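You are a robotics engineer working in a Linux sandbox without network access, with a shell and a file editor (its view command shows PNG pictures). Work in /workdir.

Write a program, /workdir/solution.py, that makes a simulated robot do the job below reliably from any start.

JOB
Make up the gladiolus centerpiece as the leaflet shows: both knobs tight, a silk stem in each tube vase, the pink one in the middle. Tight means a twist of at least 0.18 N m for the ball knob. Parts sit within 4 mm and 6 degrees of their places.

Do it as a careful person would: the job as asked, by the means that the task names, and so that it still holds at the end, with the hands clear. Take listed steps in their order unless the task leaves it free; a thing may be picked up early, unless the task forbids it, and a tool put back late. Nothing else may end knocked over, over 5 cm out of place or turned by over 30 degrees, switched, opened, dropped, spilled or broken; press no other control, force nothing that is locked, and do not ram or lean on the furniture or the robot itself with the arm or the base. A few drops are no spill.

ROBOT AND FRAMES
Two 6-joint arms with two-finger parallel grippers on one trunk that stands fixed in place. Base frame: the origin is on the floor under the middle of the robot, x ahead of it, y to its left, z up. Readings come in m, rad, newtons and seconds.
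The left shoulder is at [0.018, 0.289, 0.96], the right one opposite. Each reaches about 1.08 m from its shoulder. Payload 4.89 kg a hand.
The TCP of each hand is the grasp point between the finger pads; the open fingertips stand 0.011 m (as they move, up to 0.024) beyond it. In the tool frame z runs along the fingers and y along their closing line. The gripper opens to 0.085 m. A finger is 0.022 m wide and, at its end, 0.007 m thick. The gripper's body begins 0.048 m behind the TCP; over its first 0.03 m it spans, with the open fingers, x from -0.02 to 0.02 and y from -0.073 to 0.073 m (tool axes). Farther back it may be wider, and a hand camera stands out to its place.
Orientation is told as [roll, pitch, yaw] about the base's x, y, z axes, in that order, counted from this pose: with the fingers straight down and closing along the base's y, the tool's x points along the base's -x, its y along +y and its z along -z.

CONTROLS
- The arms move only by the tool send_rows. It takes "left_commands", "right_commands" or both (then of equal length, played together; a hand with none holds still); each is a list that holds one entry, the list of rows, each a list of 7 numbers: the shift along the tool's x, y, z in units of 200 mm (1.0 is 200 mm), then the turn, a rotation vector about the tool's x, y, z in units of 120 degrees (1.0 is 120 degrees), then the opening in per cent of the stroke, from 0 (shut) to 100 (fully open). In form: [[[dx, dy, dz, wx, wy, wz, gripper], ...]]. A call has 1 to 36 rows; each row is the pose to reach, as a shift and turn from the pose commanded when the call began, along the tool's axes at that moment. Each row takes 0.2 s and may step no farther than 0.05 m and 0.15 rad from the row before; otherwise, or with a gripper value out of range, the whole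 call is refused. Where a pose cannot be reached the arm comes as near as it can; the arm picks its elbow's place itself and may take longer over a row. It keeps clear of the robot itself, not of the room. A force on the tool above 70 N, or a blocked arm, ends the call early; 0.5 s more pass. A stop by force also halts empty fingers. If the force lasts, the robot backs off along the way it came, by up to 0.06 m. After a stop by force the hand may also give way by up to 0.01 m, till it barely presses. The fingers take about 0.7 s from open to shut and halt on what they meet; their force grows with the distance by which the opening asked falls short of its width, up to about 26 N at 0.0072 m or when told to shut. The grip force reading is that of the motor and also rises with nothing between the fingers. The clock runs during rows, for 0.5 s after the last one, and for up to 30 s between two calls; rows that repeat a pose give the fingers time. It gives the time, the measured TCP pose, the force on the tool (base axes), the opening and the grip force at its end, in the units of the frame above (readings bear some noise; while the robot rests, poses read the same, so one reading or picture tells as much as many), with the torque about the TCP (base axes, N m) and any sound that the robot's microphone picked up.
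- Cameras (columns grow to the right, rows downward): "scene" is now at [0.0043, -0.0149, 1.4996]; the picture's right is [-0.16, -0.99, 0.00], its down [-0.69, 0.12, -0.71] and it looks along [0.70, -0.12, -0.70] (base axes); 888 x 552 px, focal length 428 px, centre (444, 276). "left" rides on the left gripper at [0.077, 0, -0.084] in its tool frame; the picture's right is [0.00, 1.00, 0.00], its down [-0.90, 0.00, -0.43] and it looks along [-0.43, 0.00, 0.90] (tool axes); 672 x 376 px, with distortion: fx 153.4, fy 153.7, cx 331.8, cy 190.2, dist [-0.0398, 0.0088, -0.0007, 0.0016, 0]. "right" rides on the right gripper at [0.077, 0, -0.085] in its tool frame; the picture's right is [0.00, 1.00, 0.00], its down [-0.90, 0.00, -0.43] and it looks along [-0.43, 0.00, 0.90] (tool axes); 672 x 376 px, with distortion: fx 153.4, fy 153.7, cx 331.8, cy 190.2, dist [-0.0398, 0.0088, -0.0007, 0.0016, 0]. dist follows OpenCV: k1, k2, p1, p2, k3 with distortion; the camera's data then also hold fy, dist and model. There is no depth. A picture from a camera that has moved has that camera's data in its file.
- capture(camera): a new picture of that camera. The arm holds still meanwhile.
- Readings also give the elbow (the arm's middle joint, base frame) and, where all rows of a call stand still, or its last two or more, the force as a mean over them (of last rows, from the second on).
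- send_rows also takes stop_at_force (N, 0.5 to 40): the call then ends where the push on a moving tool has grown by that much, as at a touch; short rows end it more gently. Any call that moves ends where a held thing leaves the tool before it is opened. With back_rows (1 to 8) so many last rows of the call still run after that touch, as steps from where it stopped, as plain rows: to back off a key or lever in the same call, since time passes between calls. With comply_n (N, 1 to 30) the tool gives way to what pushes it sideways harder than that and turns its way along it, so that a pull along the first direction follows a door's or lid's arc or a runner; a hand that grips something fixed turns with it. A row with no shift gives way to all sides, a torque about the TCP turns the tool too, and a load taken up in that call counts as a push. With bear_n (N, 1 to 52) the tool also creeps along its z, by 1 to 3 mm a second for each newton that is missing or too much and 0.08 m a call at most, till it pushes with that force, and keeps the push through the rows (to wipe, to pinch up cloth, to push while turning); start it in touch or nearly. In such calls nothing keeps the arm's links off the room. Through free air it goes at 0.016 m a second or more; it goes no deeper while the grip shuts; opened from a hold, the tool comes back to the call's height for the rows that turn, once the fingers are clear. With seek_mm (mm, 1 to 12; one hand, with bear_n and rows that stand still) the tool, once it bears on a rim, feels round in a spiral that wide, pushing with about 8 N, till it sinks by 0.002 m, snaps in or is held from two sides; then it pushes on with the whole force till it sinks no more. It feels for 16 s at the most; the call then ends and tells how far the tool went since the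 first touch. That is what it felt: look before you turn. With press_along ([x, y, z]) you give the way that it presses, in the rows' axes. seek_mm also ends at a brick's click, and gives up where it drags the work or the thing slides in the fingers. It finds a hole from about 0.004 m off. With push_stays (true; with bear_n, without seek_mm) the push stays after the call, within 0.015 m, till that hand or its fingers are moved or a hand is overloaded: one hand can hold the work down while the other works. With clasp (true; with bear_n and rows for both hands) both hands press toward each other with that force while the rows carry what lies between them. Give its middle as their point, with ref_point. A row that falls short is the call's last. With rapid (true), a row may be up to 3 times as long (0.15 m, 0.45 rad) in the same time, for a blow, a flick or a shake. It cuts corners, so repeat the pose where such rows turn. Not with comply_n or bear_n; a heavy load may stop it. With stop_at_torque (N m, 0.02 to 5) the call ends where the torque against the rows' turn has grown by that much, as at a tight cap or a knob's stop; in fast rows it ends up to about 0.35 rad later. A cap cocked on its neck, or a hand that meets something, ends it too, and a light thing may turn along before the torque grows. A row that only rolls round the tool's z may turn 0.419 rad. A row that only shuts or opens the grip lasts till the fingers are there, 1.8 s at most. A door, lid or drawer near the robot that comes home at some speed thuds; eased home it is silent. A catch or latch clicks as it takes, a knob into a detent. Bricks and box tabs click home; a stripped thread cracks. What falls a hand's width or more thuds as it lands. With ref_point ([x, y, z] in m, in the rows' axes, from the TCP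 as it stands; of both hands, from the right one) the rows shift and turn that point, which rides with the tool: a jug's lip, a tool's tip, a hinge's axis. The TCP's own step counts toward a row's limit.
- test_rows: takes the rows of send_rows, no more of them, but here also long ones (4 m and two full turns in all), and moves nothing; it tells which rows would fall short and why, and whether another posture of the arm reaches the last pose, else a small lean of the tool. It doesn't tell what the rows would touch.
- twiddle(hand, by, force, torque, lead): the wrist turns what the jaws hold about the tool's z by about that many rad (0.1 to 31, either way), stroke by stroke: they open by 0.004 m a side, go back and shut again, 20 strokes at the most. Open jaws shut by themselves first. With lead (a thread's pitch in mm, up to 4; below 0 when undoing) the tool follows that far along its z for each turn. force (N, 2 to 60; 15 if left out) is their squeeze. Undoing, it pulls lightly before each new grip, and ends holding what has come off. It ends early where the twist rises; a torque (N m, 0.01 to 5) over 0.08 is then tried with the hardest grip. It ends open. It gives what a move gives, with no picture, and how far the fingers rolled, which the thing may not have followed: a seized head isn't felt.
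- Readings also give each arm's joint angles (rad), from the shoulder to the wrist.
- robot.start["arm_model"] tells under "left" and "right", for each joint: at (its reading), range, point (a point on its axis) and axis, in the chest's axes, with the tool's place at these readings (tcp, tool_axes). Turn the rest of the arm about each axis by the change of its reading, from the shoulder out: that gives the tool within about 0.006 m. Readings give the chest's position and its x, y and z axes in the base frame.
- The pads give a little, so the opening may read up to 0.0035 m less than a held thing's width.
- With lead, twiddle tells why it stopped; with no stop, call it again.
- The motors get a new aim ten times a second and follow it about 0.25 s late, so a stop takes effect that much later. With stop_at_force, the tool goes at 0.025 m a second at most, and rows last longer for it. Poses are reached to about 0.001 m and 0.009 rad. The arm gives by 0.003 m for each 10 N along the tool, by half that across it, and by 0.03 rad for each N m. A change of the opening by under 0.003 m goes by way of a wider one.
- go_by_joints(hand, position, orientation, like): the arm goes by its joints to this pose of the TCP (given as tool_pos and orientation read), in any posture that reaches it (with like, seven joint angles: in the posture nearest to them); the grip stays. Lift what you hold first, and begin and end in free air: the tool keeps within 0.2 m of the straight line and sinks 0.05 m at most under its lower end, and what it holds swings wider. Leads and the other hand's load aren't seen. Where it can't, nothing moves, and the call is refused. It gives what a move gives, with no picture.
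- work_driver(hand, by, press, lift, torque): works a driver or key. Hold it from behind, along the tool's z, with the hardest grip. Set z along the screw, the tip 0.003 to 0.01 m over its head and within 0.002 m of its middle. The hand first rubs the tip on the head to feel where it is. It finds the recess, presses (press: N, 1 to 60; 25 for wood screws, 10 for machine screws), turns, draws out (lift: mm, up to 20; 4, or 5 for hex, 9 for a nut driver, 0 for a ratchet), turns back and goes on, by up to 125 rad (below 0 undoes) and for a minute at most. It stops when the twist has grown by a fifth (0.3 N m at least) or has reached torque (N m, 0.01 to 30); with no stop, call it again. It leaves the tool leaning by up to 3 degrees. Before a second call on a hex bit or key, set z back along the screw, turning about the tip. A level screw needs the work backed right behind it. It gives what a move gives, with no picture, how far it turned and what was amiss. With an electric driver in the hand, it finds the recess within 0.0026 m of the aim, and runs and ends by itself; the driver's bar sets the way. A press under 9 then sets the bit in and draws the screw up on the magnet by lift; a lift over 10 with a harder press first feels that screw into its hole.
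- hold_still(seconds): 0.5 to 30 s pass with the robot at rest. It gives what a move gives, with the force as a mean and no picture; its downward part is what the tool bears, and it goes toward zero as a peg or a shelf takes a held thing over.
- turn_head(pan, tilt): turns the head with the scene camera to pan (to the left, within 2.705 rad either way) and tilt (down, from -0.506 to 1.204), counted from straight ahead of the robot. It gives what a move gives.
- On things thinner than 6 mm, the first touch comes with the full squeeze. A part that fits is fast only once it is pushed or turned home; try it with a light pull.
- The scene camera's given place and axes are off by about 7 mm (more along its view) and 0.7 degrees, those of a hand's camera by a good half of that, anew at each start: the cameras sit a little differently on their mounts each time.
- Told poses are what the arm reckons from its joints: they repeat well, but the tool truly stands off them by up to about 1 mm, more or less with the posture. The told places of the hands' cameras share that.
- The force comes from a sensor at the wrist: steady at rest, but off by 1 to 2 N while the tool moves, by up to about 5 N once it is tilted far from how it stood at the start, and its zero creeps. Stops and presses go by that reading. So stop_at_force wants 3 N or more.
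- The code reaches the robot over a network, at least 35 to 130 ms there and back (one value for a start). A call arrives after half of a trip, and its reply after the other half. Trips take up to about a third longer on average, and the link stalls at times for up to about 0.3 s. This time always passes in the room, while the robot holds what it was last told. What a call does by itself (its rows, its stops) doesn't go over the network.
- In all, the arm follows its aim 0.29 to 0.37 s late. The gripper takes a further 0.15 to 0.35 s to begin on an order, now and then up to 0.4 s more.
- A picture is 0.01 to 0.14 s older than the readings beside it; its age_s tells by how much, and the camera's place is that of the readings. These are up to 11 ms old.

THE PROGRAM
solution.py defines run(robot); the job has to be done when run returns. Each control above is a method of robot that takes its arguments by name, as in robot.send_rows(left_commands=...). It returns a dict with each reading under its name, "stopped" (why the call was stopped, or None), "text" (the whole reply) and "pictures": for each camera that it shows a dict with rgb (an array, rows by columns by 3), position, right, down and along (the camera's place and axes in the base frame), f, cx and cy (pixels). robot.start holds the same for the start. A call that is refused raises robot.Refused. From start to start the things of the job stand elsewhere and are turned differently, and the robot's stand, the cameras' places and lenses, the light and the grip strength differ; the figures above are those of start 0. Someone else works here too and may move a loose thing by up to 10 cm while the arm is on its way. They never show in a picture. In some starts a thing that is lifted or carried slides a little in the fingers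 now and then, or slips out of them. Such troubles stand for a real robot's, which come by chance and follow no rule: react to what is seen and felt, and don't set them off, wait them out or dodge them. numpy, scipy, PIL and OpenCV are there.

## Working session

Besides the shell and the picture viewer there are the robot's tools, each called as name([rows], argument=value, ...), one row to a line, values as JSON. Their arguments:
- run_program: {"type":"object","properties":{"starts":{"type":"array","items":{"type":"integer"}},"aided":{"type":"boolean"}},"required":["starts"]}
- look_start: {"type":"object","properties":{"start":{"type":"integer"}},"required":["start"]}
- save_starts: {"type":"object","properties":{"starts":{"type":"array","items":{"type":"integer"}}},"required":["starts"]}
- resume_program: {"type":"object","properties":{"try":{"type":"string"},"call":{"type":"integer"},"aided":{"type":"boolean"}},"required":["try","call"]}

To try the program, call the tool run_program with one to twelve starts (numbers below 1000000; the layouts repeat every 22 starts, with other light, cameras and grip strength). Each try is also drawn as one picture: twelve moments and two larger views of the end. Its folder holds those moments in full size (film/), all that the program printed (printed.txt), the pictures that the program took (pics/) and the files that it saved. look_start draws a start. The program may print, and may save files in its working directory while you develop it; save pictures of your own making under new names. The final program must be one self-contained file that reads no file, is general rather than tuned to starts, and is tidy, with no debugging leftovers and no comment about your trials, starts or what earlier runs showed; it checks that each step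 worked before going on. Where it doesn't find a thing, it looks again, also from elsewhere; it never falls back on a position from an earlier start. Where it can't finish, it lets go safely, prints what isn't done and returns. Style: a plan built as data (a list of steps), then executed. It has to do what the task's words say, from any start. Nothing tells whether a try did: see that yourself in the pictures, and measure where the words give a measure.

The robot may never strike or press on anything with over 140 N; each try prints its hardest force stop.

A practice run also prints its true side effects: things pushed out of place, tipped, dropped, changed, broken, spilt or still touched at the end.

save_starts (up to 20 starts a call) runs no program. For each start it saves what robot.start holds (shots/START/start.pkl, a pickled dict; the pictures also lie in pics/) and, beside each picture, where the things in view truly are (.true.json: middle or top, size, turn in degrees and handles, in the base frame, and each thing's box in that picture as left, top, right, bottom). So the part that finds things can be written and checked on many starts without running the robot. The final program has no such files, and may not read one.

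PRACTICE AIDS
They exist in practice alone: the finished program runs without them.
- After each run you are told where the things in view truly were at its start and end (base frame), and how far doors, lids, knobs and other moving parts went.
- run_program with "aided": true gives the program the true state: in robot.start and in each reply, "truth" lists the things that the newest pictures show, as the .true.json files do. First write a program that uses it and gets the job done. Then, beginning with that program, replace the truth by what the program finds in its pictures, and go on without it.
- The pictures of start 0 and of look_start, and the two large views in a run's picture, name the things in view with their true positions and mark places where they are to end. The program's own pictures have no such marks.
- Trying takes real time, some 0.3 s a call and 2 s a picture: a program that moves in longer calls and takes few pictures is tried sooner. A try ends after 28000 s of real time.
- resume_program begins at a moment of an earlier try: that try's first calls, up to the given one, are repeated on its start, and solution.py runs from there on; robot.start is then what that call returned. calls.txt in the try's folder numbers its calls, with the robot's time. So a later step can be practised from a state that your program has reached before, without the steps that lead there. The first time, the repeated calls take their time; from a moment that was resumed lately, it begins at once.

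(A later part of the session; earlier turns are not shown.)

```bash
cd /workdir && cat src/a_head.py src/e_arm.py
```

```text
"""Assembles the gladiolus centerpiece: rail, two knobs, three tube vases, three stems."""
import itertools
from dataclasses import dataclass, field, replace
from functools import cached_property

import cv2
import numpy as np
from scipy import ndimage
from scipy.spatial.transform import Rotation

# The bench and the parts, in metres.
TABLE, BENCH_FRONT = 0.74, 0.6
BOARD_LENGTH = 0.27
BASE_WIDTH, BASE_TOP, SOCKET_DEPTH = 0.085, 0.026, 0.014
RAIL_WIDTH, RAIL_THICKNESS = 0.046, 0.012
HOLDER_LENGTH, HOLDER_WIDTH, HOLDER_TOP, HOLDER_FLOOR = 0.19, 0.06, 0.026, 0.006
HOLES, HOLDER_HOLES, HOLE_RADIUS = (-0.07, 0.0, 0.07), (-0.065, 0.0, 0.065), 0.013
POSTS, POST_RADIUS, COLLAR_RADIUS, STUD_RADIUS = (-0.118, 0.118), 0.005, 0.008, 0.003
COLLAR_TOP, STUD_TOP = 0.108, 0.128
RAIL_MIDDLE, RAIL_TOP = COLLAR_TOP + RAIL_THICKNESS / 2, COLLAR_TOP + RAIL_THICKNESS
KNOB_RADIUS, KNOB_CENTRE, KNOB_FOOT = 0.013, 0.020, 0.009
TUBE_RADIUS, TUBE_BORE, TUBE_LENGTH = 0.0125, 0.011, 0.145
STEM_RADIUS, STEM_LENGTH, STALK_LENGTH, BLOOM_RADIUS, STEM_REST = 0.0039, 0.358, 0.158, 0.034, 0.037
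SHEET_WIDTH, SHEET_LEAN, SHEET_TOP = 0.42, 0.134, 0.265

X, Y, Z = np.eye(3)
TOOL_DOWN = np.diag([-1.0, 1.0, -1.0])


class Failed(Exception):
    """A step did not work out."""


# ---------------------------------------------------------------- poses (4 x 4 matrices)

def pose(position=(0, 0, 0), axes=np.eye(3)):
    matrix = np.eye(4)
    matrix[:3, :3], matrix[:3, 3] = axes, position
    return matrix


def turn(vector):
    return Rotation.from_rotvec(np.asarray(vector, float)).as_matrix()


def turn_vector(axes):
    return Rotation.from_matrix(axes[:3, :3]).as_rotvec()


def flat(x, y, yaw=0.0, z=TABLE):
    return pose((x, y, z), turn(Z * yaw))


def nudge(six):
    """The pose for a shift and a rotation vector."""
    return pose(six[:3], turn(six[3:]))


def shifted(frame, shift):
    return pose(frame[:3, 3] + shift, frame[:3, :3])


def inverse(frame):
    return pose(-frame[:3, :3].T @ frame[:3, 3], frame[:3, :3].T)


def tidy(frame):
    """The pose freed of rounding errors."""
    return pose(frame[:3, 3], Rotation.from_matrix(frame[:3, :3]).as_matrix())


def apply(frame, points):
    return np.asarray(points, float) @ frame[:3, :3].T + frame[:3, 3]


def carried(frames, points):
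    """The points as they lie in each of many poses."""
    return points @ np.swapaxes(frames[..., :3, :3], -1, -2) + frames[..., None, :3, 3]


def spun(angle):
    return pose(axes=turn(Z * angle))


def displacement(first, second):
    """How far two poses are apart, a turn counting as at a lever of 0.13 m."""
    return norm((first - second)[:3, 3]) + 0.13 * norm(turn_vector(inverse(first) @ second))


def yaw_of(frame):
    return bearing(frame[:3, 0])


def heading(angle):
    return np.stack([np.cos(angle), np.sin(angle), np.zeros_like(angle)], -1)


def bearing(vector):
    return np.arctan2(vector[..., 1], vector[..., 0])


def wrap(angle):
    return (angle + np.pi) % (2 * np.pi) - np.pi


def norm(vectors):
    return np.linalg.norm(vectors, axis=-1)


def unit(vectors):
    return vectors / np.maximum(norm(vectors), 1e-12)[..., None]


def along(origin, axis):
    """A pose at origin whose z is the given axis, turned as little as can be."""
    side = np.cross(Z, axis)
    return pose(origin, turn(unit(side) * np.arctan2(norm(side), axis[2])))


# ---------------------------------------------------------------- arms

UPPER_ARM, FOREARM, WRIST_OFFSET, WRIST_LINK, TOOL_LENGTH, LINK_RADIUS = 0.425, 0.392, 0.134, 0.1, 0.242, 0.06
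STROKE = 0.085


def tool_axes(yaw=0.0, pitch=0.0, roll=0.0):
    """Fingers down and turned by yaw; then swung away from the camera's side by pitch and sideways by roll."""
    return Rotation.from_euler('ZYX', [yaw, -pitch, roll]).as_matrix() @ TOOL_DOWN


def blend(start, end, count):
    """Evenly spaced poses on the shortest way from start (left out) to end."""
    shares = np.arange(1, count + 1)[:, None] / count
    frames = np.tile(start, (count, 1, 1))
    frames[:, :3, 3] += shares * (end - start)[:3, 3]
    frames[:, :3, :3] = start[:3, :3] @ turn(shares * turn_vector(inverse(start) @ end))
    return frames


def trace(waypoints, pace=0.04, swing=0.13):
    """The poses, one to a row, that lead from the first waypoint through the others."""
    legs = []
    for start, end in zip(waypoints, waypoints[1:]):
        size = max(norm((end - start)[:3, 3]) / pace, norm(turn_vector(inverse(start) @ end)) / swing)
        legs.append(blend(start, end, int(size) + 1))
    return np.concatenate(legs)


class Link:
    """The line to the robot, with its newest readings."""

    def __init__(self, robot):
        self.robot, self.readings = robot, dict(robot.start)

    def call(self, control, **arguments):
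        try:
            reply = getattr(self.robot, control)(**arguments)
        except self.robot.Refused as refusal:
            raise Failed(f'{control} was refused: {refusal}') from refusal
        self.readings.update(reply)
        return reply

    def view(self, camera, mount):
        return View(self.call('capture', camera=camera)['pictures'][camera], mount)


class Arm:
    """One arm with its hand and its camera."""

    def __init__(self, link, side):
        self.link, self.side = link, side
        self.inward = 1 if side == 'right' else -1
        start = link.robot.start
        self.root = np.add(start['arm_model'][side]['point'][0], start['chest position'])
        self.mount = np.zeros(6)
        self.camera = inverse(self.frame) @ View(start['pictures'][side], self.mount).told
        self.opening = STROKE
        self.aim = self.frame
        self.home = pose((0.45, -0.63 * self.inward, 1.15), tool_axes())
        self.load = self.hold = self.first_hold = None

    def read(self, name):
        return self.link.readings[f'{self.side}_{name}']

    @property
    def frame(self):
        return pose(self.read('tool_pos'), Rotation.from_euler('xyz', self.read('orientation')).as_matrix() @ TOOL_DOWN)

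    @property
    def width(self):
        return self.read('grip_width')

    @property
    def force(self):
        return np.array(self.read('force'))

    @property
    def balls(self):
        """Balls that cover the hand and its load, in the tool frame."""
        if self.load is None:
            return hand_balls(self.opening)
        balls = self.load.kind.body.balls
        return np.vstack([hand_balls(self.width), np.column_stack([apply(self.load.local, balls[:, :3]), balls[:, 3]])])

    def holds(self, part, frame):
        """Notes that the hand holds the part, which is at this pose."""
        part.put(frame, self)
        self.load = part
        self.hold = self.first_hold = part.local

    def posture(self, frames):
        """For tool poses: how far they are inside the arm's range (m), the last joint, and elbow and wrist points."""
        tool_x, tool_z = frames[..., :3, 0], frames[..., :3, 2]
        wrist = frames[..., :3, 3] - TOOL_LENGTH * tool_z - self.root
        aside = np.arcsin(WRIST_OFFSET / np.maximum(norm(wrist[..., :2]), WRIST_OFFSET))
        azimuth = np.arctan2(wrist[..., 1], wrist[..., 0]) - self.inward * aside
        forward = np.stack([np.cos(azimuth), np.sin(azimuth), 0 * azimuth], -1)
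        leftward = np.cross(Z, forward)
        link = np.cross(tool_z, leftward)
        squareness, link = norm(link), unit(link)
        knuckle = wrist - WRIST_LINK * link
        ahead, above = (knuckle * forward).sum(-1), knuckle[..., 2]
        span = np.hypot(ahead, above)
        lift = np.arccos(np.clip((span ** 2 + UPPER_ARM ** 2 - FOREARM ** 2) / (2 * span * UPPER_ARM), -1, 1))
        lift = (lift + np.arctan2(above, ahead))[..., None]
        elbow = UPPER_ARM * (np.cos(lift) * forward + np.sin(lift) * Z)
        roll = np.arctan2((np.cross(tool_x, link) * tool_z).sum(-1), -(tool_x * link).sum(-1))
        slack = np.minimum.reduce([UPPER_ARM + FOREARM - 0.008 - span, span - 0.25, 0.2 * (2.95 - abs(roll)),
                                   0.2 * (squareness - 0.35), 0.2 * ((link * forward).sum(-1) + 0.2)])
        forearm_end = knuckle - self.inward * WRIST_OFFSET * leftward
        return slack, roll, np.stack([(elbow + 2 * forearm_end) / 3, forearm_end, knuckle, wrist], -2) + self.root

    def send(self, frames, opening=None, **options):
        """Plays the poses as rows. Tells whether a force or torque stopped them."""
        self.opening = self.opening if opening is None else opening
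        grip = float(np.clip(100 * self.opening / STROKE, 0, 100))
        for first in range(0, len(frames), 36):
            steps = inverse(self.aim) @ np.array(frames[first:first + 36])
            turns = Rotation.from_matrix(steps[:, :3, :3]).as_rotvec()
            rows = np.column_stack([steps[:, :3, 3] / 0.2, turns / np.radians(120), np.full(len(steps), grip)])
            reply = self.link.call('send_rows', **{f'{self.side}_commands': [rows.tolist()]}, **options)
            stopped = bool(reply['stopped']) or 'out of reach' in reply['text']
            self.aim = self.frame if stopped else tidy(frames[first + len(steps) - 1])
            if self.load is not None and ('left the tool' in reply['text'] or self.width < 0.003):
                name, self.load = self.load.kind.name, None
                raise Failed(f'the {name} has slipped out of the {self.side} hand')
            if stopped:
                return True
        return False

    def move(self, *waypoints, pace=0.04, swing=0.13, rest=2, **options):
        legs = [list(trace(leg, pace, swing)) for leg in zip((self.aim,) + waypoints, waypoints)]
        return self.send([frame for leg in legs for frame in leg + leg[-1:] * rest], **options)

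    def ease(self, goal, force=15, rest=2):
        """Goes to a nearby pose, but stops where something pushes back with this force. Tells whether it stopped."""
        return self.move(goal, pace=0.004, rest=rest, stop_at_force=force)

    def settle(self, goal):
        """Goes to a nearby pose as exactly as the arm can. Tells whether the way was free."""
        for _ in range(4):
            if self.ease(goal):
                return False
            if displacement(goal, self.frame) < 0.0009:
                break
            self.aim = blend(self.aim, self.frame, 3)[1]
        return True

    def grip(self, opening):
        self.send([self.aim] * 2, opening)

    def look(self):
        """A picture with the hand masked out. Its place is reckoned from the tool's, so that the two agree."""
        view = self.link.view(self.side, self.mount)
        view.tool = pose(self.read('tool_pos'), view.told[:3, :3] @ self.camera[:3, :3].T)
        view.told = view.tool @ self.camera
        for hull in hand_hulls(self.width):
            view.hide(apply(view.tool, hull), 4)
        return view
```

```bash
cd /workdir && cat src/j_job.py
```

```text
# ---------------------------------------------------------------- the job

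# Poses from which the left hand looks the bench over: x, y, z, yaw, pitch. The right hand mirrors them.
VANTAGES = ((0.74, 0.44, 1.0, 0.0, 0.3), (0.8, 0.25, 0.96, 1.3, 0.0),
            (0.76, 0.08, 0.97, -0.3, 0.5), (0.78, 0.12, 0.96, -1.9, 0.0))
COUNTS = {RAIL: 1, HOLDER: 1, TUBE: 3, STEM: 3, KNOB: 2}
TUBE_SEAT = BASE_TOP - SOCKET_DEPTH
TIGHT = 0.225
SLIDES = np.arange(0, 0.031, 0.005)


@dataclass(frozen=True)
class Seat:
    """A place on the stand for one part; `number` picks the post or the hole."""
    kind: Kind
    number: int
    pink: bool = False

    @property
    def local(self):
        if self.kind is KNOB:
            return pose((POSTS[self.number], 0, RAIL_TOP))
        return pose((HOLES[self.number], 0, TUBE_SEAT + 0.008 * (self.kind is STEM)))


class Job:
    def __init__(self, robot):
        self.link = Link(robot)
        self.arms = [Arm(self.link, side) for side in ('right', 'left')]
        self.head_mount = np.zeros(6)
        self.bench = Bench()
        self.planner = Planner(self.arms, self.bench)
        self.stand = None
        self.mounted = {}
        self.filling = None
        self.surveys = 0

    @property
    def laden(self):
        return next((arm for arm in self.arms if arm.load is not None), None)

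    def height(self, thing):
        return thing.frame[2, 3] - self.stand.frame[2, 3]

    # ------------------------------------------------------------ getting about

    def drive(self, arm, goal, opening=None):
        arm.aim = arm.frame
        if not self.planner.is_clear(arm, arm.aim):
            arm.ease(within_reach(arm, backed(arm.aim, 0.06) if arm.load is None else shifted(arm.aim, 0.06 * Z)))
        speed = dict(pace=0.04, swing=0.13) if arm.load is None else dict(pace=0.025, swing=0.09)
        if arm.move(*self.planner.route(arm, goal), opening=opening, **speed):
            raise Failed(f'the {arm.side} arm was stopped on its way')

    def park(self, *arms):
        for arm in arms:
            if displacement(arm.frame, arm.home) > 0.02:
                self.drive(arm, arm.home)

    def travel(self, arm, goal, opening=None):
        self.park(*(other for other in self.arms if other is not arm))
        self.drive(arm, goal, opening)

    def close_in(self, arm, goal):
        if not arm.settle(goal):
            raise Failed(f'something is in the way of the {arm.side} hand')

    # ------------------------------------------------------------ looking

    def overview(self):
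        self.park(*self.arms)
        self.link.call('turn_head', pan=-0.1, tilt=0.72)
        return self.link.view('scene', self.head_mount)

    def sweep(self, arm):
        """Pictures from the hand's vantage points, which are a little different at each survey."""
        views = []
        for x, y, z, yaw, pitch in VANTAGES:
            shift = 0.05 * heading(2.4 * self.surveys) * (self.surveys > 0)
            frame = within_reach(arm, pose(shift + (x, -arm.inward * y, z), tool_axes(-arm.inward * yaw, pitch)))
            if margins(arm, frame[None], arm.balls, self.bench.solids())[1] > 0.03:
                self.travel(arm, frame, 0.0)
                views.append(arm.look())
        return views

    def calibrate_hands(self, views):
        """Finds the three boards and, from them, how each hand's camera sits on its mount; each helps with the other."""
        self.bench.things.clear()
        for arm in self.arms:
            arm.mount[:] = 0
        for _ in range(4):
            known, search = len(self.bench.things), Search(views, *BETWEEN_ARMS)
            for kind in (BASE, RAIL, HOLDER):
                self.bench.discover(kind, 1, search, enough=0.1)
            fits = [self.bench.fit(board, views) for board in self.bench.things]
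            if fits:
                adjust(fits, (8, 6, 5, 4, 3, 2, 1.5, 1.5), [(arm.mount, HAND_MOUNT) for arm in self.arms])
            self.bench.things = [Thing(fit.kind, fit.frame, fit.kind.rests[0]) for fit in fits if fit.agreement > 0.65]
            if known == 3:
                break
        if not self.bench.loose(BASE):
            raise Failed('the base is not in sight')
        self.stand = self.bench.loose(BASE)[0]

    def calibrate_head(self, scene):
        """Shifts and then fits the head's camera so that it shows the boards where they are known to be."""
        self.head_mount[:] = 0
        search, corner = Search([scene], *BETWEEN_ARMS), -20 * CELL * (X + Y)
        scores = sum(search.scores(board.rest, shifted(board.frame, corner), (41, 41)) for board in self.bench.things)
        offset = corner + CELL * np.r_[np.unravel_index(scores.argmax(), scores.shape), 0]
        self.head_mount[:3] = -offset @ scene.told[:3, :3]
        adjust([self.bench.fit(board, [scene], freedom={0: 0.0003, 1: 0.0003}) for board in self.bench.things],
               mounts=[(self.head_mount, HEAD_MOUNT)])

    def has_rail(self, shows):
        """Takes the base for a stand with its rail if the test `shows` then finds it. Tells whether it does."""
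        self.stand.kind = STAND
        if not shows(self.stand):
            self.stand.kind = BASE
        return self.stand.kind is STAND

    def survey(self, is_first=False):
        """Looks the whole bench over and finds all loose parts anew. Tells whether none is missing.

        A part that was lost at its seat may have dropped into it, so that seat is looked at too.
        """
        views = [view for arm in self.arms for view in self.sweep(arm)] + [self.overview()]
        self.surveys += 1
        if is_first:
            self.calibrate_hands(views[:-1])
            self.calibrate_head(views[-1])
            self.bench.discover(LEAFLET, 2, Search(views[-1:], *BACK_OF_BENCH))
        self.mounted.pop(self.filling, None)
        self.bench.things = [self.stand, *self.bench.loose(LEAFLET), *self.mounted.values()]
        near, wide = Search(views, *BETWEEN_ARMS), Search(views, *WORK_AREA)
        if self.filling is RAIL:
            self.has_rail(lambda stand: self.bench.locate(stand, near, BASE.enough))
        if not self.bench.locate(self.stand, near):
            raise Failed('the base is not in sight')
        if isinstance(seat := self.filling, Seat):
            part = Thing(seat.kind, seat.local, seat.kind.rests[0], self.stand, seat.pink)
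            if self.bench.shows_seated(part, views, may_stand_high=True):
                self.bench.things.append(part)
                self.mounted[seat] = part
        counts = {kind: count for kind, count in COUNTS.items() if kind is not RAIL or self.stand.kind is BASE}
        for kind, count in counts.items():
            self.bench.discover(kind, count, wide if kind is STEM else near)
        self.bench.map_bare_top(views[-1])
        return all(self.bench.count(kind) == count for kind, count in counts.items())

    def sight(self, arm):
        """A picture from a laden hand. It renews the load's pose in the fingers, and has the load masked out.

        A long part that does not show clearly where it was is looked for farther down, as it may have slid.
        """
        view, load = arm.look(), arm.load
        pads = backed(view.tool, 0.012 - fingertip(arm.width))
        fit = refit(self.bench.fit(load, [view], view.tool @ arm.hold, GRIP_PLAY, pads), 9)
        if load.kind in (TUBE, STEM) and fit.agreement < 0.85 and fit.looked_for > 50:
            slid = clearest(adjust([replace(fit, frame=view.tool @ arm.first_hold @ pose(-slide * Z))]) for slide in SLIDES)
            if slid.agreement > max(0.5, fit.agreement + 0.14):
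                fit, arm.hold = slid, inverse(view.tool) @ slid.frame
        if fit.agreement > 0.35:
            load.local = inverse(view.tool) @ fit.frame
        load.cover(view, 2)
        return view

    def track(self, thing, views):
        """Renews the thing's pose from the pictures. Tells whether it is still where it was.

        One picture does not tell for sure how a knob rests that has moved; that takes a survey.
        """
        before, around = thing.frame, (thing.middle - 0.14, thing.middle + 0.14)
        if not self.bench.confirm(thing, views):
            if not self.bench.locate(thing, Search(views[-1:], *around)) or thing.kind is KNOB and thing.has_left(before):
                raise Failed(f'the {thing.kind.name} is not where it was')
        return not thing.has_left(before)

    # ------------------------------------------------------------ picking up and setting down

    def reach_for(self, choose):
        """Goes to just short of the grasp that `choose` plans, looking twice on the way; plans anew if things have moved."""
        for _ in range(6):
            carry = choose()
            if not np.isfinite(carry.cost):
                raise Failed(f'no hand can get at the {carry.thing.kind.name}')
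            arm, landmark = carry.arm, carry.thing.carrier or carry.thing
            self.travel(arm, within_reach(arm, backed(carry.grasp, 0.11)), HANDLING[carry.thing.kind].opening)
            views = [arm.look()]
            if self.track(landmark, views):
                self.close_in(arm, backed(carry.grasp, 0.04))
                if self.track(landmark, views + [arm.look()]):
                    return carry
        raise Failed(f'the {landmark.kind.name} does not stay in place')

    def close_on(self, carry):
        """Goes in along the fingers and grips; checks that the fingers hold the width expected."""
        arm, kind = carry.arm, carry.thing.kind
        blocked = arm.ease(carry.grasp, 5)
        if not blocked:
            arm.grip(0.0)
        if blocked or abs(arm.width - HANDLING[kind].width) > 0.004:
            self.let_go(arm, kind)
            raise Failed(f'the {arm.side} hand got no proper grip on the {kind.name}')

    def take(self, carry):
        self.close_on(carry)
        arm, part = carry.arm, carry.thing
        arm.holds(part, part.frame @ carry.spin)
        self.mounted = {seat: other for seat, other in self.mounted.items() if other is not part}
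        return arm

    def let_go(self, arm, kind):
        arm.load = None
        arm.grip(HANDLING[kind].opening)
        arm.ease(within_reach(arm, backed(arm.aim, 0.06)))

    def fetch(self, parts, place):
        """Lifts the handiest of the parts in a grip that can take it to the place, regripping on the bench if need be."""
        for _ in range(6):
            carry = self.reach_for(lambda: cheapest(self.planner.carry(part, place) for part in parts))
            arm = self.take(carry)
            arm.ease(shifted(arm.aim, LIFT * Z))
            if carry.place is place:
                return arm
            self.set_down(arm, carry.place)
        raise Failed(f'the {parts[0].kind.name} could not be got into the right grip')

    def lower(self, arm, height, force):
        """Brings the load's foot to this height, unless it touches first. Tells whether it touched."""
        return arm.ease(shifted(arm.aim, (height - self.height(arm.load)) * Z), force, rest=1)

    def withdraw(self, arm, height, trouble):
        self.lower(arm, height, 15)
        raise Failed(trouble)

    def set_down(self, arm, place):
        part, ground = arm.load, place.frame[2, 3] - TABLE
        frame = place.frame @ self.planner.aim_at(arm, place)[1]
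        self.travel(arm, shifted(frame, place.rise * Z) @ inverse(part.local))
        self.sight(arm)
        self.close_in(arm, shifted(frame, 0.015 * Z) @ inverse(part.local))
        touched = self.lower(arm, ground - 0.008, 4)
        if not touched or self.height(part) - ground > (0.02 if part.kind is STEM else 0.008):
            self.withdraw(arm, ground + place.rise, f'the {part.kind.name} found no footing')
        part.put(place.frame)
        part.rest = place.rest
        self.let_go(arm, part.kind)

    def empty_hands(self):
        """Puts a part that is in hand down on a free spot, or on another if that does not work."""
        arm = self.laden
        if arm is None:
            return
        rests = [ways[arm.load.kind] for ways in (READY, FALLEN) if arm.load.kind in ways]
        spots = [spot for rest in rests for spot in self.planner.free_spots(arm.load, rest)]
        spots.sort(key=lambda spot: self.planner.aim_at(arm, spot)[0] + 5 * (spot.rest is not rests[0]))
        for spot in spots[:4]:
            try:
                self.set_down(arm, spot)
            except Failed as trouble:
                print(f'while emptying the hand: {trouble}')
            if arm.load is None:
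                return
        raise Failed(f'there is nowhere to put the {arm.load.kind.name} down')

    # ------------------------------------------------------------ fitting parts to the stand

    def offer(self, kind, goal, entry, pink=False, into=None):
        """Brings a part of this kind to the height `entry` over its goal, a pose on the stand. Returns the arm."""
        def place():
            return Place(self.stand.frame @ goal, rise=entry + 0.02 - goal[2, 3], into=into)

        def over(height):
            return shifted(self.stand.frame @ goal @ spin, (height - goal[2, 3]) * Z) @ inverse(arm.load.local)

        parts = [part for part in self.bench.loose(kind) if part.pink == pink]
        if self.laden is None and not parts:
            raise Failed(f'no such {kind.name} is in sight')
        arm = self.laden or self.fetch(parts, place())
        view = self.sight(arm)
        for _ in range(4):
            cost, spin = self.planner.aim_at(arm, place())
            if not np.isfinite(cost):
                raise Failed(f'the {arm.side} hand cannot bring the {kind.name} to its seat')
            self.travel(arm, self.planner.lookout(arm, view, over(entry + 0.02), self.stand))
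            view = self.sight(arm)
            if self.track(self.stand, [view]):
                self.travel(arm, over(entry + 0.02))
                views = [view, self.sight(arm)]
                if kind is STEM or self.track(self.stand, views):
                    self.close_in(arm, over(entry))
                    return arm
        raise Failed('the stand does not stay in place')

    def feel_for(self, arm, rim, sink, floor, offsets, pivot=None):
        """Lowers the load toward `floor` at one offset after another, till its foot goes `sink` deeper than a rim.

        The rim's height is the given one, or that of most touches if they are higher. Returns the depth found, or zero.
        """
        over, touches = arm.aim, []
        for offset in offsets:
            arm.ease(sway(offset, pivot) @ over)
            self.lower(arm, floor, 4)
            depth = max(rim, np.median(touches or rim)) - self.height(arm.load)
            if depth > sink:
                return depth
            touches.append(self.height(arm.load))
            over = shifted(over, ((arm.frame - over)[2, 3] + 0.003) * Z)
            arm.ease(sway(offset, pivot) @ over, rest=0)
        arm.ease(over)
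        return 0.0

    def work_in(self, arm, height, pivot=None):
        """Lowers the load's foot to this height, wobbling it past edges. Tells whether it got there."""
        for phase, radius in enumerate((0.002, 0.0013, 0.0028, 0.002, 0.0035)):
            if self.height(arm.load) > height + 0.001:
                self.lower(arm, height - 0.004, 6)
            if self.height(arm.load) < height + 0.003:
                return True
            top = shifted(arm.aim, 0.0015 * Z)
            rows = [sway(radius * heading(phase + 2.5 * (i // 2)), pivot) @ shifted(top, -0.00018 * i * Z) for i in range(32)]
            if arm.send([top] * 2 + rows + [shifted(top, -0.0065 * Z)] * 2, stop_at_force=8):
                arm.ease(top)
                self.sight(arm)
        return False

    def leave(self, arm, part, seat):
        """Lets go of a part at its seat, and looks whether it stays there."""
        part.put(self.stand.frame @ seat.local, self.stand)
        self.mounted[seat] = part
        self.let_go(arm, part.kind)
        if self.bench.shows_seated(part, [arm.look()], may_stand_high=part.kind is TUBE) is False:
            raise Failed(f'the {part.kind.name} does not show in its seat')

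    def bring_within_reach(self):
        """Slides the stand, if need be, to where an upright hand reaches both posts."""
        for _ in range(4):
            if self.planner.is_handy(self.stand):
                if not self.mounted and self.stand.frame[:3, 0] @ (self.stand.middle - self.arms[0].root) > 0:
                    self.stand.put(self.stand.frame @ spun(np.pi))
                return
            self.empty_hands()
            carry = self.reach_for(lambda: self.planner.slide(self.stand))
            self.close_on(carry)
            arm, level = carry.arm, self.stand.frame[2, 3]
            goal = flat(*carry.place.frame[:2, 3], yaw_of(carry.place.frame), level)
            arm.move(goal @ inverse(self.stand.frame) @ arm.aim, pace=0.005, swing=0.04, stop_at_force=15)
            reached = arm.frame @ inverse(carry.spin @ carry.grip)
            self.stand.put(flat(*reached[:2, 3], yaw_of(reached), level))
            self.let_go(arm, STAND)
            self.track(self.stand, [arm.look()])
        raise Failed('the stand does not come within reach')

    def set_on_stud(self, seat):
        """Sets a knob on its stud. A first touch beside the hole tells how high it stands when it is not on."""
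        arm = self.offer(KNOB, seat.local, STUD_TOP + 0.006)
        offsets = [0.0045 * arm.aim[:3, 1], *probes(0.002, 0.004)]
        if not 0 < self.feel_for(arm, 0.0, 0.0011, RAIL_TOP, offsets) < 0.005:
            self.withdraw(arm, STUD_TOP + 0.025, 'the knob does not find the stud')
        return arm

    def run_down(self, arm, torque):
        """Turns the knob under the fingers till it resists. Tells whether it did."""
        for _ in range(4):
            reply = self.link.call('twiddle', hand=arm.side, by=31, force=15, torque=torque, lead=1.0)
            arm.aim = arm.frame
            if reply['stopped']:
                return 'twist' in reply['stopped']
        return False

    def thread_tube(self, seat, hole):
        """Brings a tube's foot through the rail's hole. That it passed there tells how it leans."""
        arm = self.offer(TUBE, seat.local, RAIL_TOP + 0.005)
        tube, through, gripped = arm.load, COLLAR_TOP - 0.008, TUBE_LENGTH - 0.012
        if not (self.feel_for(arm, RAIL_TOP, 0.005, through - 0.004, probes(0.004, 0.008)) and self.work_in(arm, through)
                and self.bench.confirm(self.stand, [self.sight(arm)], just_seen=True)):
            self.withdraw(arm, RAIL_TOP + 0.025, 'the tube vase does not go through the rail')
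        centre, pinch = apply(self.stand.frame, hole), apply(tube.frame, gripped * Z)
        arm.holds(tube, along(pinch, unit(pinch - centre)) @ spun(yaw_of(tube.frame)) @ pose(-gripped * Z))
        return arm

    def twist(self, arm):
        return self.link.call('hold_still', seconds=0.5)[f'{arm.side}_wrist_torque'][2]

    # ------------------------------------------------------------ the steps

    def find_parts(self):
        if not self.survey(is_first=True):
            self.survey(is_first=True)

    def mount_rail(self):
        self.filling = RAIL
        if self.stand.kind is STAND:
            return
        arm = self.offer(RAIL, pose(COLLAR_TOP * Z), STUD_TOP + 0.004)
        if not self.work_in(arm, COLLAR_TOP) or self.height(arm.load) < COLLAR_TOP - 0.003:
            self.withdraw(arm, STUD_TOP + 0.025, 'the rail does not go onto the posts')
        self.bench.things.remove(arm.load)
        self.let_go(arm, RAIL)
        if not self.has_rail(lambda stand: self.bench.confirm(stand, [arm.look()])):
            raise Failed('the rail does not show on the posts')

    def start_knob(self, post):
        self.filling = seat = Seat(KNOB, post)
        self.bring_within_reach()
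        if seat in self.mounted:
            arm = self.take(self.reach_for(lambda: self.planner.regrip(self.mounted[seat], TURNING)))
        else:
            arm = self.set_on_stud(seat)
        knob, arm.load = arm.load, None
        self.run_down(arm, 0.08)
        self.leave(arm, knob, seat)

    def tighten_knob(self, post):
        """Presses the stand down by the knob, so that it stays put, and turns in small steps while reading the twist."""
        self.filling = None
        self.bring_within_reach()
        carry = self.reach_for(lambda: self.planner.regrip(self.mounted[Seat(KNOB, post)], TURNING))
        arm = carry.arm
        unloaded = np.mean([self.twist(arm) for _ in range(4)])
        self.close_on(carry)
        arm.move(backed(arm.aim, -0.005), pace=0.001)
        twists = [0.0] * 3
        while len(twists) < 25 and np.mean(twists[-3:]) < TIGHT:
            arm.move(arm.aim @ spun(0.04))
            twists.append(arm.read('wrist_torque')[2] - unloaded)
        arm.move(arm.frame)
        tight = np.mean(twists[-3:]) >= TIGHT or self.run_down(arm, TIGHT)
        self.let_go(arm, KNOB)
        if not tight:
            raise Failed('the knob does not get tight')

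    def seat_tube(self, number):
        """Once a tube is through the rail it is let go there in any case; if it stands too high, it is taken again."""
        self.filling = seat = Seat(TUBE, number)
        hole = HOLES[number], 0, RAIL_MIDDLE
        if seat not in self.mounted:
            arm = self.thread_tube(seat, hole)
        elif self.height(self.mounted[seat]) > TUBE_SEAT + 0.003:
            arm = self.take(self.reach_for(lambda: self.planner.regrip(self.mounted[seat], SEATING[TUBE])))
            self.lower(arm, BASE_TOP + 0.005, 6)
        else:
            return
        tube, pivot = arm.load, apply(self.stand.frame, hole)
        arm.settle(flat(*pivot[:2], yaw_of(tube.frame), tube.frame[2, 3]) @ inverse(tube.local))
        self.lower(arm, BASE_TOP + 0.005, 6)
        if self.feel_for(arm, BASE_TOP, 0.005, TUBE_SEAT - 0.004, probes(0.0035, 0.007), pivot):
            self.work_in(arm, TUBE_SEAT, pivot)
        self.leave(arm, tube, seat)
        if self.height(tube) > TUBE_SEAT + 0.003:
            raise Failed('the tube vase is not down in its socket')

    def plant_stem(self, number, pink):
        """The stem is let go a little above the vase's floor, where the fingers are still clear of its mouth.

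        If it lands on the mouth or the rail instead, it is askew in the fingers, and is put down to be taken anew.
        """
        self.filling = seat = Seat(STEM, number, pink)
        if seat in self.mounted:
            return
        vase, mouth, release = self.mounted[Seat(TUBE, number)], TUBE_SEAT + TUBE_LENGTH, shifted(seat.local, 0.017 * Z)
        arm = self.offer(STEM, release, mouth + 0.012, pink, vase)
        self.lower(arm, release[2, 3], 4)
        if self.height(arm.load) > release[2, 3] + 0.015:
            self.lower(arm, mouth + 0.04, 15)
            self.empty_hands()
            raise Failed('the stem does not go into its vase')
        if self.bench.shows_seated(vase, [self.sight(arm)]) is False:
            self.withdraw(arm, mouth + 0.03, 'the vase is no longer where the stem went')
        self.leave(arm, arm.load, seat)

    def inspect(self):
        scene = self.overview()
        if not (self.bench.confirm(self.stand, [scene]) or self.bench.locate(self.stand, Search([scene], *BETWEEN_ARMS))):
            raise Failed('the stand is not in sight')
        for part in self.mounted.values():
            if part.kind is not STEM and self.bench.shows_seated(part, [scene]) is False:
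                raise Failed(f'a {part.kind.name} does not show in its seat')

    # ------------------------------------------------------------ after trouble

    def recover(self, attempt):
        """Makes ready for another attempt: a part still in hand gets one more try, else all is looked at anew."""
        if attempt % 2 == 0 or self.laden is None:
            self.empty_hands()
            self.survey()

    def lay_down_here(self):
        if (arm := self.laden) is not None:
            self.lower(arm, -0.01, 4)
            self.let_go(arm, arm.load.kind)

    def give_up(self):
        for action in (self.empty_hands, self.lay_down_here, lambda: self.park(*self.arms)):
            try:
                action()
            except Failed as trouble:
                print(f'while clearing up: {trouble}')


FAR, MIDDLE, NEAR = 0, 1, -1
PLAN = [
    ('find the parts', Job.find_parts),
    ('set the rail on the posts', Job.mount_rail),
    ('screw a knob onto the far post', Job.start_knob, FAR),
    ('tighten the far knob', Job.tighten_knob, FAR),
    ('screw a knob onto the near post', Job.start_knob, NEAR),
    ('tighten the near knob', Job.tighten_knob, NEAR),
    ('stand a tube vase in the far hole', Job.seat_tube, FAR),
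    ('stand a tube vase in the middle hole', Job.seat_tube, MIDDLE),
    ('stand a tube vase in the near hole', Job.seat_tube, NEAR),
    ('put a white stem in the far vase', Job.plant_stem, FAR, False),
    ('put the pink stem in the middle vase', Job.plant_stem, MIDDLE, True),
    ('put a white stem in the near vase', Job.plant_stem, NEAR, False),
    ('clear the hands and look the centerpiece over', Job.inspect),
]
ATTEMPTS = 16


def carry_out(job, title, action, *arguments):
    """Does one step of the plan, with several attempts. Tells whether it worked."""
    for attempt in range(ATTEMPTS):
        try:
            if attempt and action not in (Job.find_parts, Job.inspect):
                job.recover(attempt)
            action(job, *arguments)
            return True
        except (Failed, ValueError) as trouble:
            print(f'{title}: {trouble}')
    return False


def run(robot):
    job = Job(robot)
    for number, step in enumerate(PLAN):
        if not carry_out(job, *step):
            job.give_up()
            print('Not done: ' + '; '.join(title for title, *_ in PLAN[number:]))
            return
    print('The centerpiece is made up.')
```

```bash
cd /workdir && cat src/b_view.py src/c_fit.py src/d_hand.py
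```

```text
# ---------------------------------------------------------------- pictures

class View:
    """A picture with its camera. All views of one camera share `mount`, the error of its told place."""

    def __init__(self, picture, mount):
        self.rgb = cv2.GaussianBlur(picture['rgb'].astype(np.float32), (0, 0), 0.6)
        axes = np.array([picture['right'], picture['down'], picture['along']], float).T
        self.told = pose(picture['position'], Rotation.from_matrix(axes).as_matrix())
        self.focal = np.array([picture['f'], picture.get('fy', picture['f'])])
        self.centre = np.array([picture['cx'], picture['cy']])
        self.lens = np.array(picture.get('dist', np.zeros(5)), float)
        self.mount = mount
        self.free = np.ones(self.rgb.shape[:2], np.float32)
        self.tool = None

    @property
    def frame(self):
        return self.told @ nudge(self.mount)

    @property
    def eye(self):
        return self.frame[:3, 3]

    def project(self, points):
        local = apply(inverse(self.frame), points)
        x, y = np.moveaxis(local[..., :2] / np.maximum(local[..., 2:], 1e-3), -1, 0)
        k1, k2, p1, p2, k3 = self.lens
        r = x * x + y * y
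        gain = 1 + r * (k1 + r * (k2 + r * k3))
        bent = np.stack([x * gain + 2 * p1 * x * y + p2 * (r + 2 * x * x),
                         y * gain + 2 * p2 * x * y + p1 * (r + 2 * y * y)], -1)
        return np.clip(bent * self.focal + self.centre, -3000, 3000)

    def sample(self, pixels, image=None):
        """The image's values at an array of pixels of any shape."""
        image = self.rgb if image is None else image
        spots = np.asarray(pixels, np.float32).reshape(-1, 2)
        padded = np.pad(spots, ((0, 1024 - len(spots) % 1024), (0, 0))).reshape(-1, 1024, 2)
        values = cv2.remap(image, padded, None, cv2.INTER_LINEAR).reshape((-1,) + image.shape[2:])
        return values[:len(spots)].reshape(np.shape(pixels)[:-1] + image.shape[2:])

    def shows(self, pixels):
        return self.sample(pixels, self.free) > 0.99

    def hide(self, points, margin=2):
        """Marks the hull of these points as hidden."""
        hull = cv2.convexHull(np.round(self.project(points)).astype(np.int32))
        cv2.fillConvexPoly(self.free, hull, 0)
        cv2.polylines(self.free, [hull], True, 0, 2 * margin + 1)


# ---------------------------------------------------------------- outlines of the parts
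# An outline lists edge points in the part's frame: point (3), tangent (3), outward direction (3), sort of edge.

RIM, WOOD, BRASS, GOLD, GLASS, CLOSE_GLASS, LEAF = range(7)


def edges(points, tangent, outward, sort):
    return np.column_stack(np.broadcast_arrays(points, tangent, outward) + (np.full(len(points), sort),))


def ring(x, z, radius, count, sort=RIM):
    spokes = heading(np.arange(count) * 2 * np.pi / count)
    return edges((x, 0, z) + radius * spokes, np.cross(Z, spokes), spokes, sort)


def board(length, width, top, holes):
    lengthwise = np.linspace(-0.48, 0.48, 40)[:, None] * length * X
    crosswise = np.linspace(-0.42, 0.42, 10)[:, None] * width * Y
    return np.vstack([edges(lengthwise + (0, s * width / 2, top), X, s * Y, WOOD) for s in (-1, 1)]
                     + [edges(crosswise + (s * length / 2, 0, top), Y, s * X, WOOD) for s in (-1, 1)]
                     + [ring(x, top, HOLE_RADIUS, 28) for x in holes])


def cylinder(eye, x, low, high, radius, count, sort):
    """The two sides of a cylinder along z as they show from eye."""
    toward = (eye - (x, 0, 0)) * (1, 1, 0)
    if norm(toward) < 1.3 * radius:
        return np.zeros((0, 10))
    axis = (x, 0, 0) + np.linspace(low, high, count)[:, None] * Z
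    spokes = heading(bearing(toward) + np.arccos(radius / norm(toward)) * np.array([-1, 1]))
    return np.vstack([edges(axis + radius * spoke, Z, spoke, sort) for spoke in spokes])


def base_outline(eye):
    posts = [cylinder(eye, x, BASE_TOP + 0.012, COLLAR_TOP - 0.014, POST_RADIUS, 12, BRASS) for x in POSTS]
    return np.vstack([board(BOARD_LENGTH, BASE_WIDTH, BASE_TOP, HOLES)] + posts)


def rail_outline(eye):
    return np.vstack([board(BOARD_LENGTH, RAIL_WIDTH, RAIL_THICKNESS, HOLES)]
                     + [ring(x, RAIL_THICKNESS, 0.0034, 12) for x in POSTS])


def stand_outline(eye):
    top = board(BOARD_LENGTH, RAIL_WIDTH, RAIL_TOP, HOLES)
    return np.vstack([top, base_outline(eye)[::2]])


def holder_outline(eye):
    return board(HOLDER_LENGTH, HOLDER_WIDTH, HOLDER_TOP, HOLDER_HOLES)


def knob_outline(eye):
    centre = KNOB_CENTRE * Z
    share = KNOB_RADIUS / norm(eye - centre)
    circle = ring(0, KNOB_RADIUS * share, KNOB_RADIUS * np.sqrt(1 - share ** 2), 36)
    points, tangent, outward = (circle[:, k:k + 3] @ along(centre, unit(eye - centre))[:3, :3].T for k in (0, 3, 6))
    ball = edges(centre + points, tangent, outward, GOLD)
    rim = ring(0, 0, KNOB_FOOT, 28, GOLD)
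    rim = rim[(((eye - rim[:, :3]) * (rim[:, 6:9] + 0.3 * Z)).sum(1) > 0) != (eye[2] < 0)]
    foot = np.vstack([rim, cylinder(eye, 0, 0.002, 0.004, KNOB_FOOT - 0.001, 2, GOLD)])

    def passes(model, point):
        return norm(np.cross(point - eye, unit(model[:, :3] - eye)))

    return np.vstack([ball[passes(ball, 0.004 * Z) > KNOB_FOOT], foot[passes(foot, centre) > KNOB_RADIUS + 0.001]])


def tube_outline(eye):
    """The sides, the outer arcs of both ends, and the arc of the mouth where two layers of glass give way to one."""
    def arc(z, radius, outward, is_outer):
        distance = norm(eye - z * Z)
        rim = ring(0, z, radius, int(np.clip(8 / distance, 32, 90)))
        sight = eye - rim[:, :3]
        rim = rim[((sight * rim[:, 6:9]).sum(1) > 0) ^ (sight @ outward > 0) == is_outer]
        sort = CLOSE_GLASS if z > 0 and distance < 0.135 else GLASS
        return edges(rim[:, :3], rim[:, 3:6], rim[:, 6:9] * (1 if is_outer else -1) + outward, sort)

    sides = cylinder(eye, 0, 0.004, TUBE_LENGTH - 0.004, TUBE_RADIUS, 24, GLASS)
    mouth = arc(TUBE_LENGTH, TUBE_RADIUS, Z, True), arc(TUBE_LENGTH, TUBE_BORE, Z, False)
    return np.vstack([sides, arc(0, TUBE_RADIUS, -Z, True), *mouth])


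def stem_outline(eye):
    across = heading(bearing(eye) + np.pi / 2)
    foot = edges(STEM_RADIUS * np.linspace(-0.3, 0.3, 8)[:, None] * across, across, -Z, LEAF)
    return np.vstack([cylinder(eye, 0, 0.008, STALK_LENGTH - 0.01, STEM_RADIUS, 30, LEAF), foot])


def sheet_points(across, up):
    """Points on a leaflet's leaning sheet, given in shares of its width and height."""
    across, up = np.broadcast_arrays(across, up)
    return np.column_stack([SHEET_LEAN * up.ravel(), SHEET_WIDTH * across.ravel(), SHEET_TOP * up.ravel()])


def leaflet_outline(eye):
    sides = [edges(sheet_points(s / 2, np.linspace(0.05, 0.9, 20)), (SHEET_LEAN, 0, SHEET_TOP), s * Y, WOOD) for s in (-1, 1)]
    return np.vstack(sides + [edges(sheet_points(np.linspace(-0.48, 0.48, 40), 0), Y, -X, WOOD)])


# ---------------------------------------------------------------- fitting outlines to pictures

def edge_strength(colours, sorts):
    """How much each step of the inside-to-outside colour profiles looks like its sort of edge."""
    red, green, blue = np.moveaxis(colours + 4, -1, 0)
    light = (red + green + blue) / 3
    level = light.max(axis=1, keepdims=True)
    brighter = np.gradient(light, axis=1) / level
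    yellower = np.gradient((red - blue) / (red + blue), axis=1)
    redder, bluer = (np.gradient(channel, axis=1) / channel.max(axis=1, keepdims=True) for channel in (red, blue))
    less_green = np.maximum(np.gradient(red - green, axis=1), 0) / level
    tint_ends = np.clip(100 * ndimage.gaussian_filter1d(np.log(red / green), 2, axis=1, order=1, mode='nearest'), 0, 1)
    change = np.sqrt((np.gradient(colours, axis=1) ** 2).mean(-1)) / level
    strengths = [brighter, np.hypot(change, 1.5 * yellower), np.hypot(change, yellower), bluer, redder,
                 redder * tint_ends, np.sqrt(2 * less_green * change)]
    return np.choose(sorts[:, None].astype(int), strengths)


class Match:
    """The edges of one picture that lie within `reach` pixels of a part's outline."""

    def __init__(self, view, frame, kind, others, reach):
        eye = apply(inverse(frame), view.eye)
        model = kind.outline(eye)
        points = model[:, :3]
        pixels, ahead, out = view.project(apply(frame, [points, points + 1e-4 * model[:, 3:6], points + 1e-4 * model[:, 6:9]]))
        normals = unit((ahead - pixels)[:, ::-1] * (1, -1))
        normals *= np.sign(((out - pixels) * normals).sum(1))[:, None]
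        steps = np.arange(-reach - 1, reach + 1.01, 0.5)
        lines = pixels[:, None] + steps[:, None] * normals[:, None]
        hidden = kind.body.hides(eye, points, own=True) | others.hides(view.eye, apply(frame, points))
        shown = view.shows(lines).all(1) & ~hidden
        self.view, self.looked_for = view, int(shown.sum())
        strength = edge_strength(view.sample(lines), model[:, 9])
        inner = strength[:, 1:-1]
        peaks = (inner > strength[:, :-2]) & (inner >= strength[:, 2:])
        liking = np.sqrt(np.maximum(inner, 0)) * np.exp(-0.5 * (steps[1:-1] / reach) ** 2)
        best = np.argmax(liking * peaks, 1)
        rows = np.arange(len(best))
        before, peak, after = (strength[rows, best + k] for k in range(3))
        offsets = steps[best + 1] + 0.25 * (before - after) / np.minimum(before - 2 * peak + after, -1e-9)
        found = shown & peaks[rows, best] & (peak > 0.012)
        self.points, self.normals = points[found], normals[found]
        self.pixels = pixels[found] + offsets[found, None] * self.normals
        self.weights = np.minimum(peak[found] / 0.04, 1.0)

    def misses(self, frame):
        return ((self.view.project(apply(frame, self.points)) - self.pixels) * self.normals).sum(1)


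@dataclass(eq=False)
class Fit:
    """A part's pose as fitted to some pictures.

    `freedom` maps the coordinates of the part's frame, or of the `pivot` pose, to how far they may be off.
    """
    kind: 'Kind'
    frame: np.ndarray
    views: list
    freedom: dict
    others: 'Solids'
    pivot: np.ndarray = None
    matches: list = field(default_factory=list)

    def misses(self):
        return np.concatenate([match.misses(self.frame) for match in self.matches])

    @property
    def looked_for(self):
        return sum(match.looked_for for match in self.matches)

    @property
    def agreement(self):
        """The share of the outline in sight that lies on a clear edge."""
        trust = np.concatenate([match.weights for match in self.matches])
        return np.sqrt(trust[abs(self.misses()) < 0.8]).sum() / (self.looked_for + 4)


def adjust(fits, reaches=(5, 4, 3, 2, 1.5), mounts=()):
    """Moves the fits' poses, and the given (mount, spread) pairs, till the outlines lie on the edges."""
    spreads = np.array([s for f in fits for s in f.freedom.values()] + [s for _, six in mounts for s in six])
    pivots = [f.frame if f.pivot is None else f.pivot for f in fits]
    starts = [inverse(pivot) @ f.frame for f, pivot in zip(fits, pivots)]
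    values = np.concatenate([np.zeros(len(spreads) - 6 * len(mounts))] + [mount for mount, _ in mounts])

    def place(vector):
        rest = iter(vector)
        for fit, pivot, start in zip(fits, pivots, starts):
            six = np.zeros(6)
            six[list(fit.freedom)] = [next(rest) for _ in fit.freedom]
            fit.frame = pivot @ nudge(six) @ start
        for mount, _ in mounts:
            mount[:] = [next(rest) for _ in mount]

    def misses(vector):
        place(vector)
        return np.concatenate([f.misses() for f in fits])

    for reach in reaches:
        for fit in fits:
            fit.matches = [Match(view, fit.frame, fit.kind, fit.others, reach) for view in fit.views]
        trust = np.concatenate([m.weights for f in fits for m in f.matches])
        here = misses(values)
        slopes = np.column_stack([(misses(values + 1e-5 * step) - here) / 1e-5 for step in np.eye(len(values))])
        change = np.zeros(len(values))
        for scale in np.geomspace(reach, max(0.35, 0.15 * reach), 6):
            weighted = slopes.T * trust / (1 + ((here + slopes @ change) / scale) ** 2) ** 2
            change = -np.linalg.solve(weighted @ slopes + np.diag(spreads ** -2.0), weighted @ here + values / spreads ** 2)
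        values = values + change
        place(values)
    return fits[0]


def clearest(fits):
    return max(fits, key=lambda fit: fit.agreement)


def refit(fit, reach=7):
    """The fit adjusted to the nearest edges, unless some within `reach` pixels suit it clearly better."""
    near, far = (adjust([replace(fit)], (*first, 3, 2, 1.5)) for first in ((3,), (reach, 0.7 * reach, 4)))
    return far if far.agreement > near.agreement + 0.12 else near


HAND_MOUNT = 0.004, 0.004, 0.008, 0.007, 0.007, 0.007
HEAD_MOUNT = 0.007, 0.007, 0.014, 0.012, 0.012, 0.012


# ---------------------------------------------------------------- the hand's shape (tool frame)

def fingertip(width):
    """How far the fingertips stand beyond the TCP at this opening."""
    return 0.024 - 0.94 * (0.0568 - np.sqrt(0.057 ** 2 - (width / 2 - 0.005) ** 2))


def corners(xs, ys, zs):
    return np.array(list(itertools.product(xs, ys, zs)))


def hand_hulls(width):
    """Convex pieces that cover what the hand's own camera sees of it."""
    half, tip = width / 2, fingertip(width)
    hulls = [corners((-0.02, 0.02), (-0.04, 0.04), (-0.054, -0.07))]
    for side in (-1, 1):
        joint = corners((-0.018, 0.018), side * (half + np.array([-0.001, 0.03])), (tip - 0.04, tip - 0.056))
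        hulls.append(corners((-0.011, 0.011), side * (half + np.array([0, 0.012])), (tip, tip - 0.045)))
        hulls.append(np.vstack([joint, corners((-0.02, 0.02), (side * 0.006, side * 0.073), (-0.075,))]))
    return hulls


def hand_balls(width):
    """Rows of centre and radius of balls that cover the hand."""
    half, tip = width / 2, fingertip(width)
    finger = [(x, half + 0.006, tip - back, 0.006) for x in (-0.005, 0.005) for back in (0.006, 0.018, 0.032)]
    linkage = [(0, half + 0.015, tip - 0.052, 0.016), (0, 0.05, -0.072, 0.022), (0, 0.019, -0.068, 0.023)]
    side = np.array(finger + linkage)
    middle = [(0, 0, z, 0.045) for z in (-0.115, -0.16, -0.21)]
    fittings = [(0.083, 0, -0.1, 0.026), (0.05, 0, -0.11, 0.02), (-0.038, 0, -0.104, 0.028)]
    return np.vstack([side, side * (1, -1, 1, 1), middle, fittings])
```

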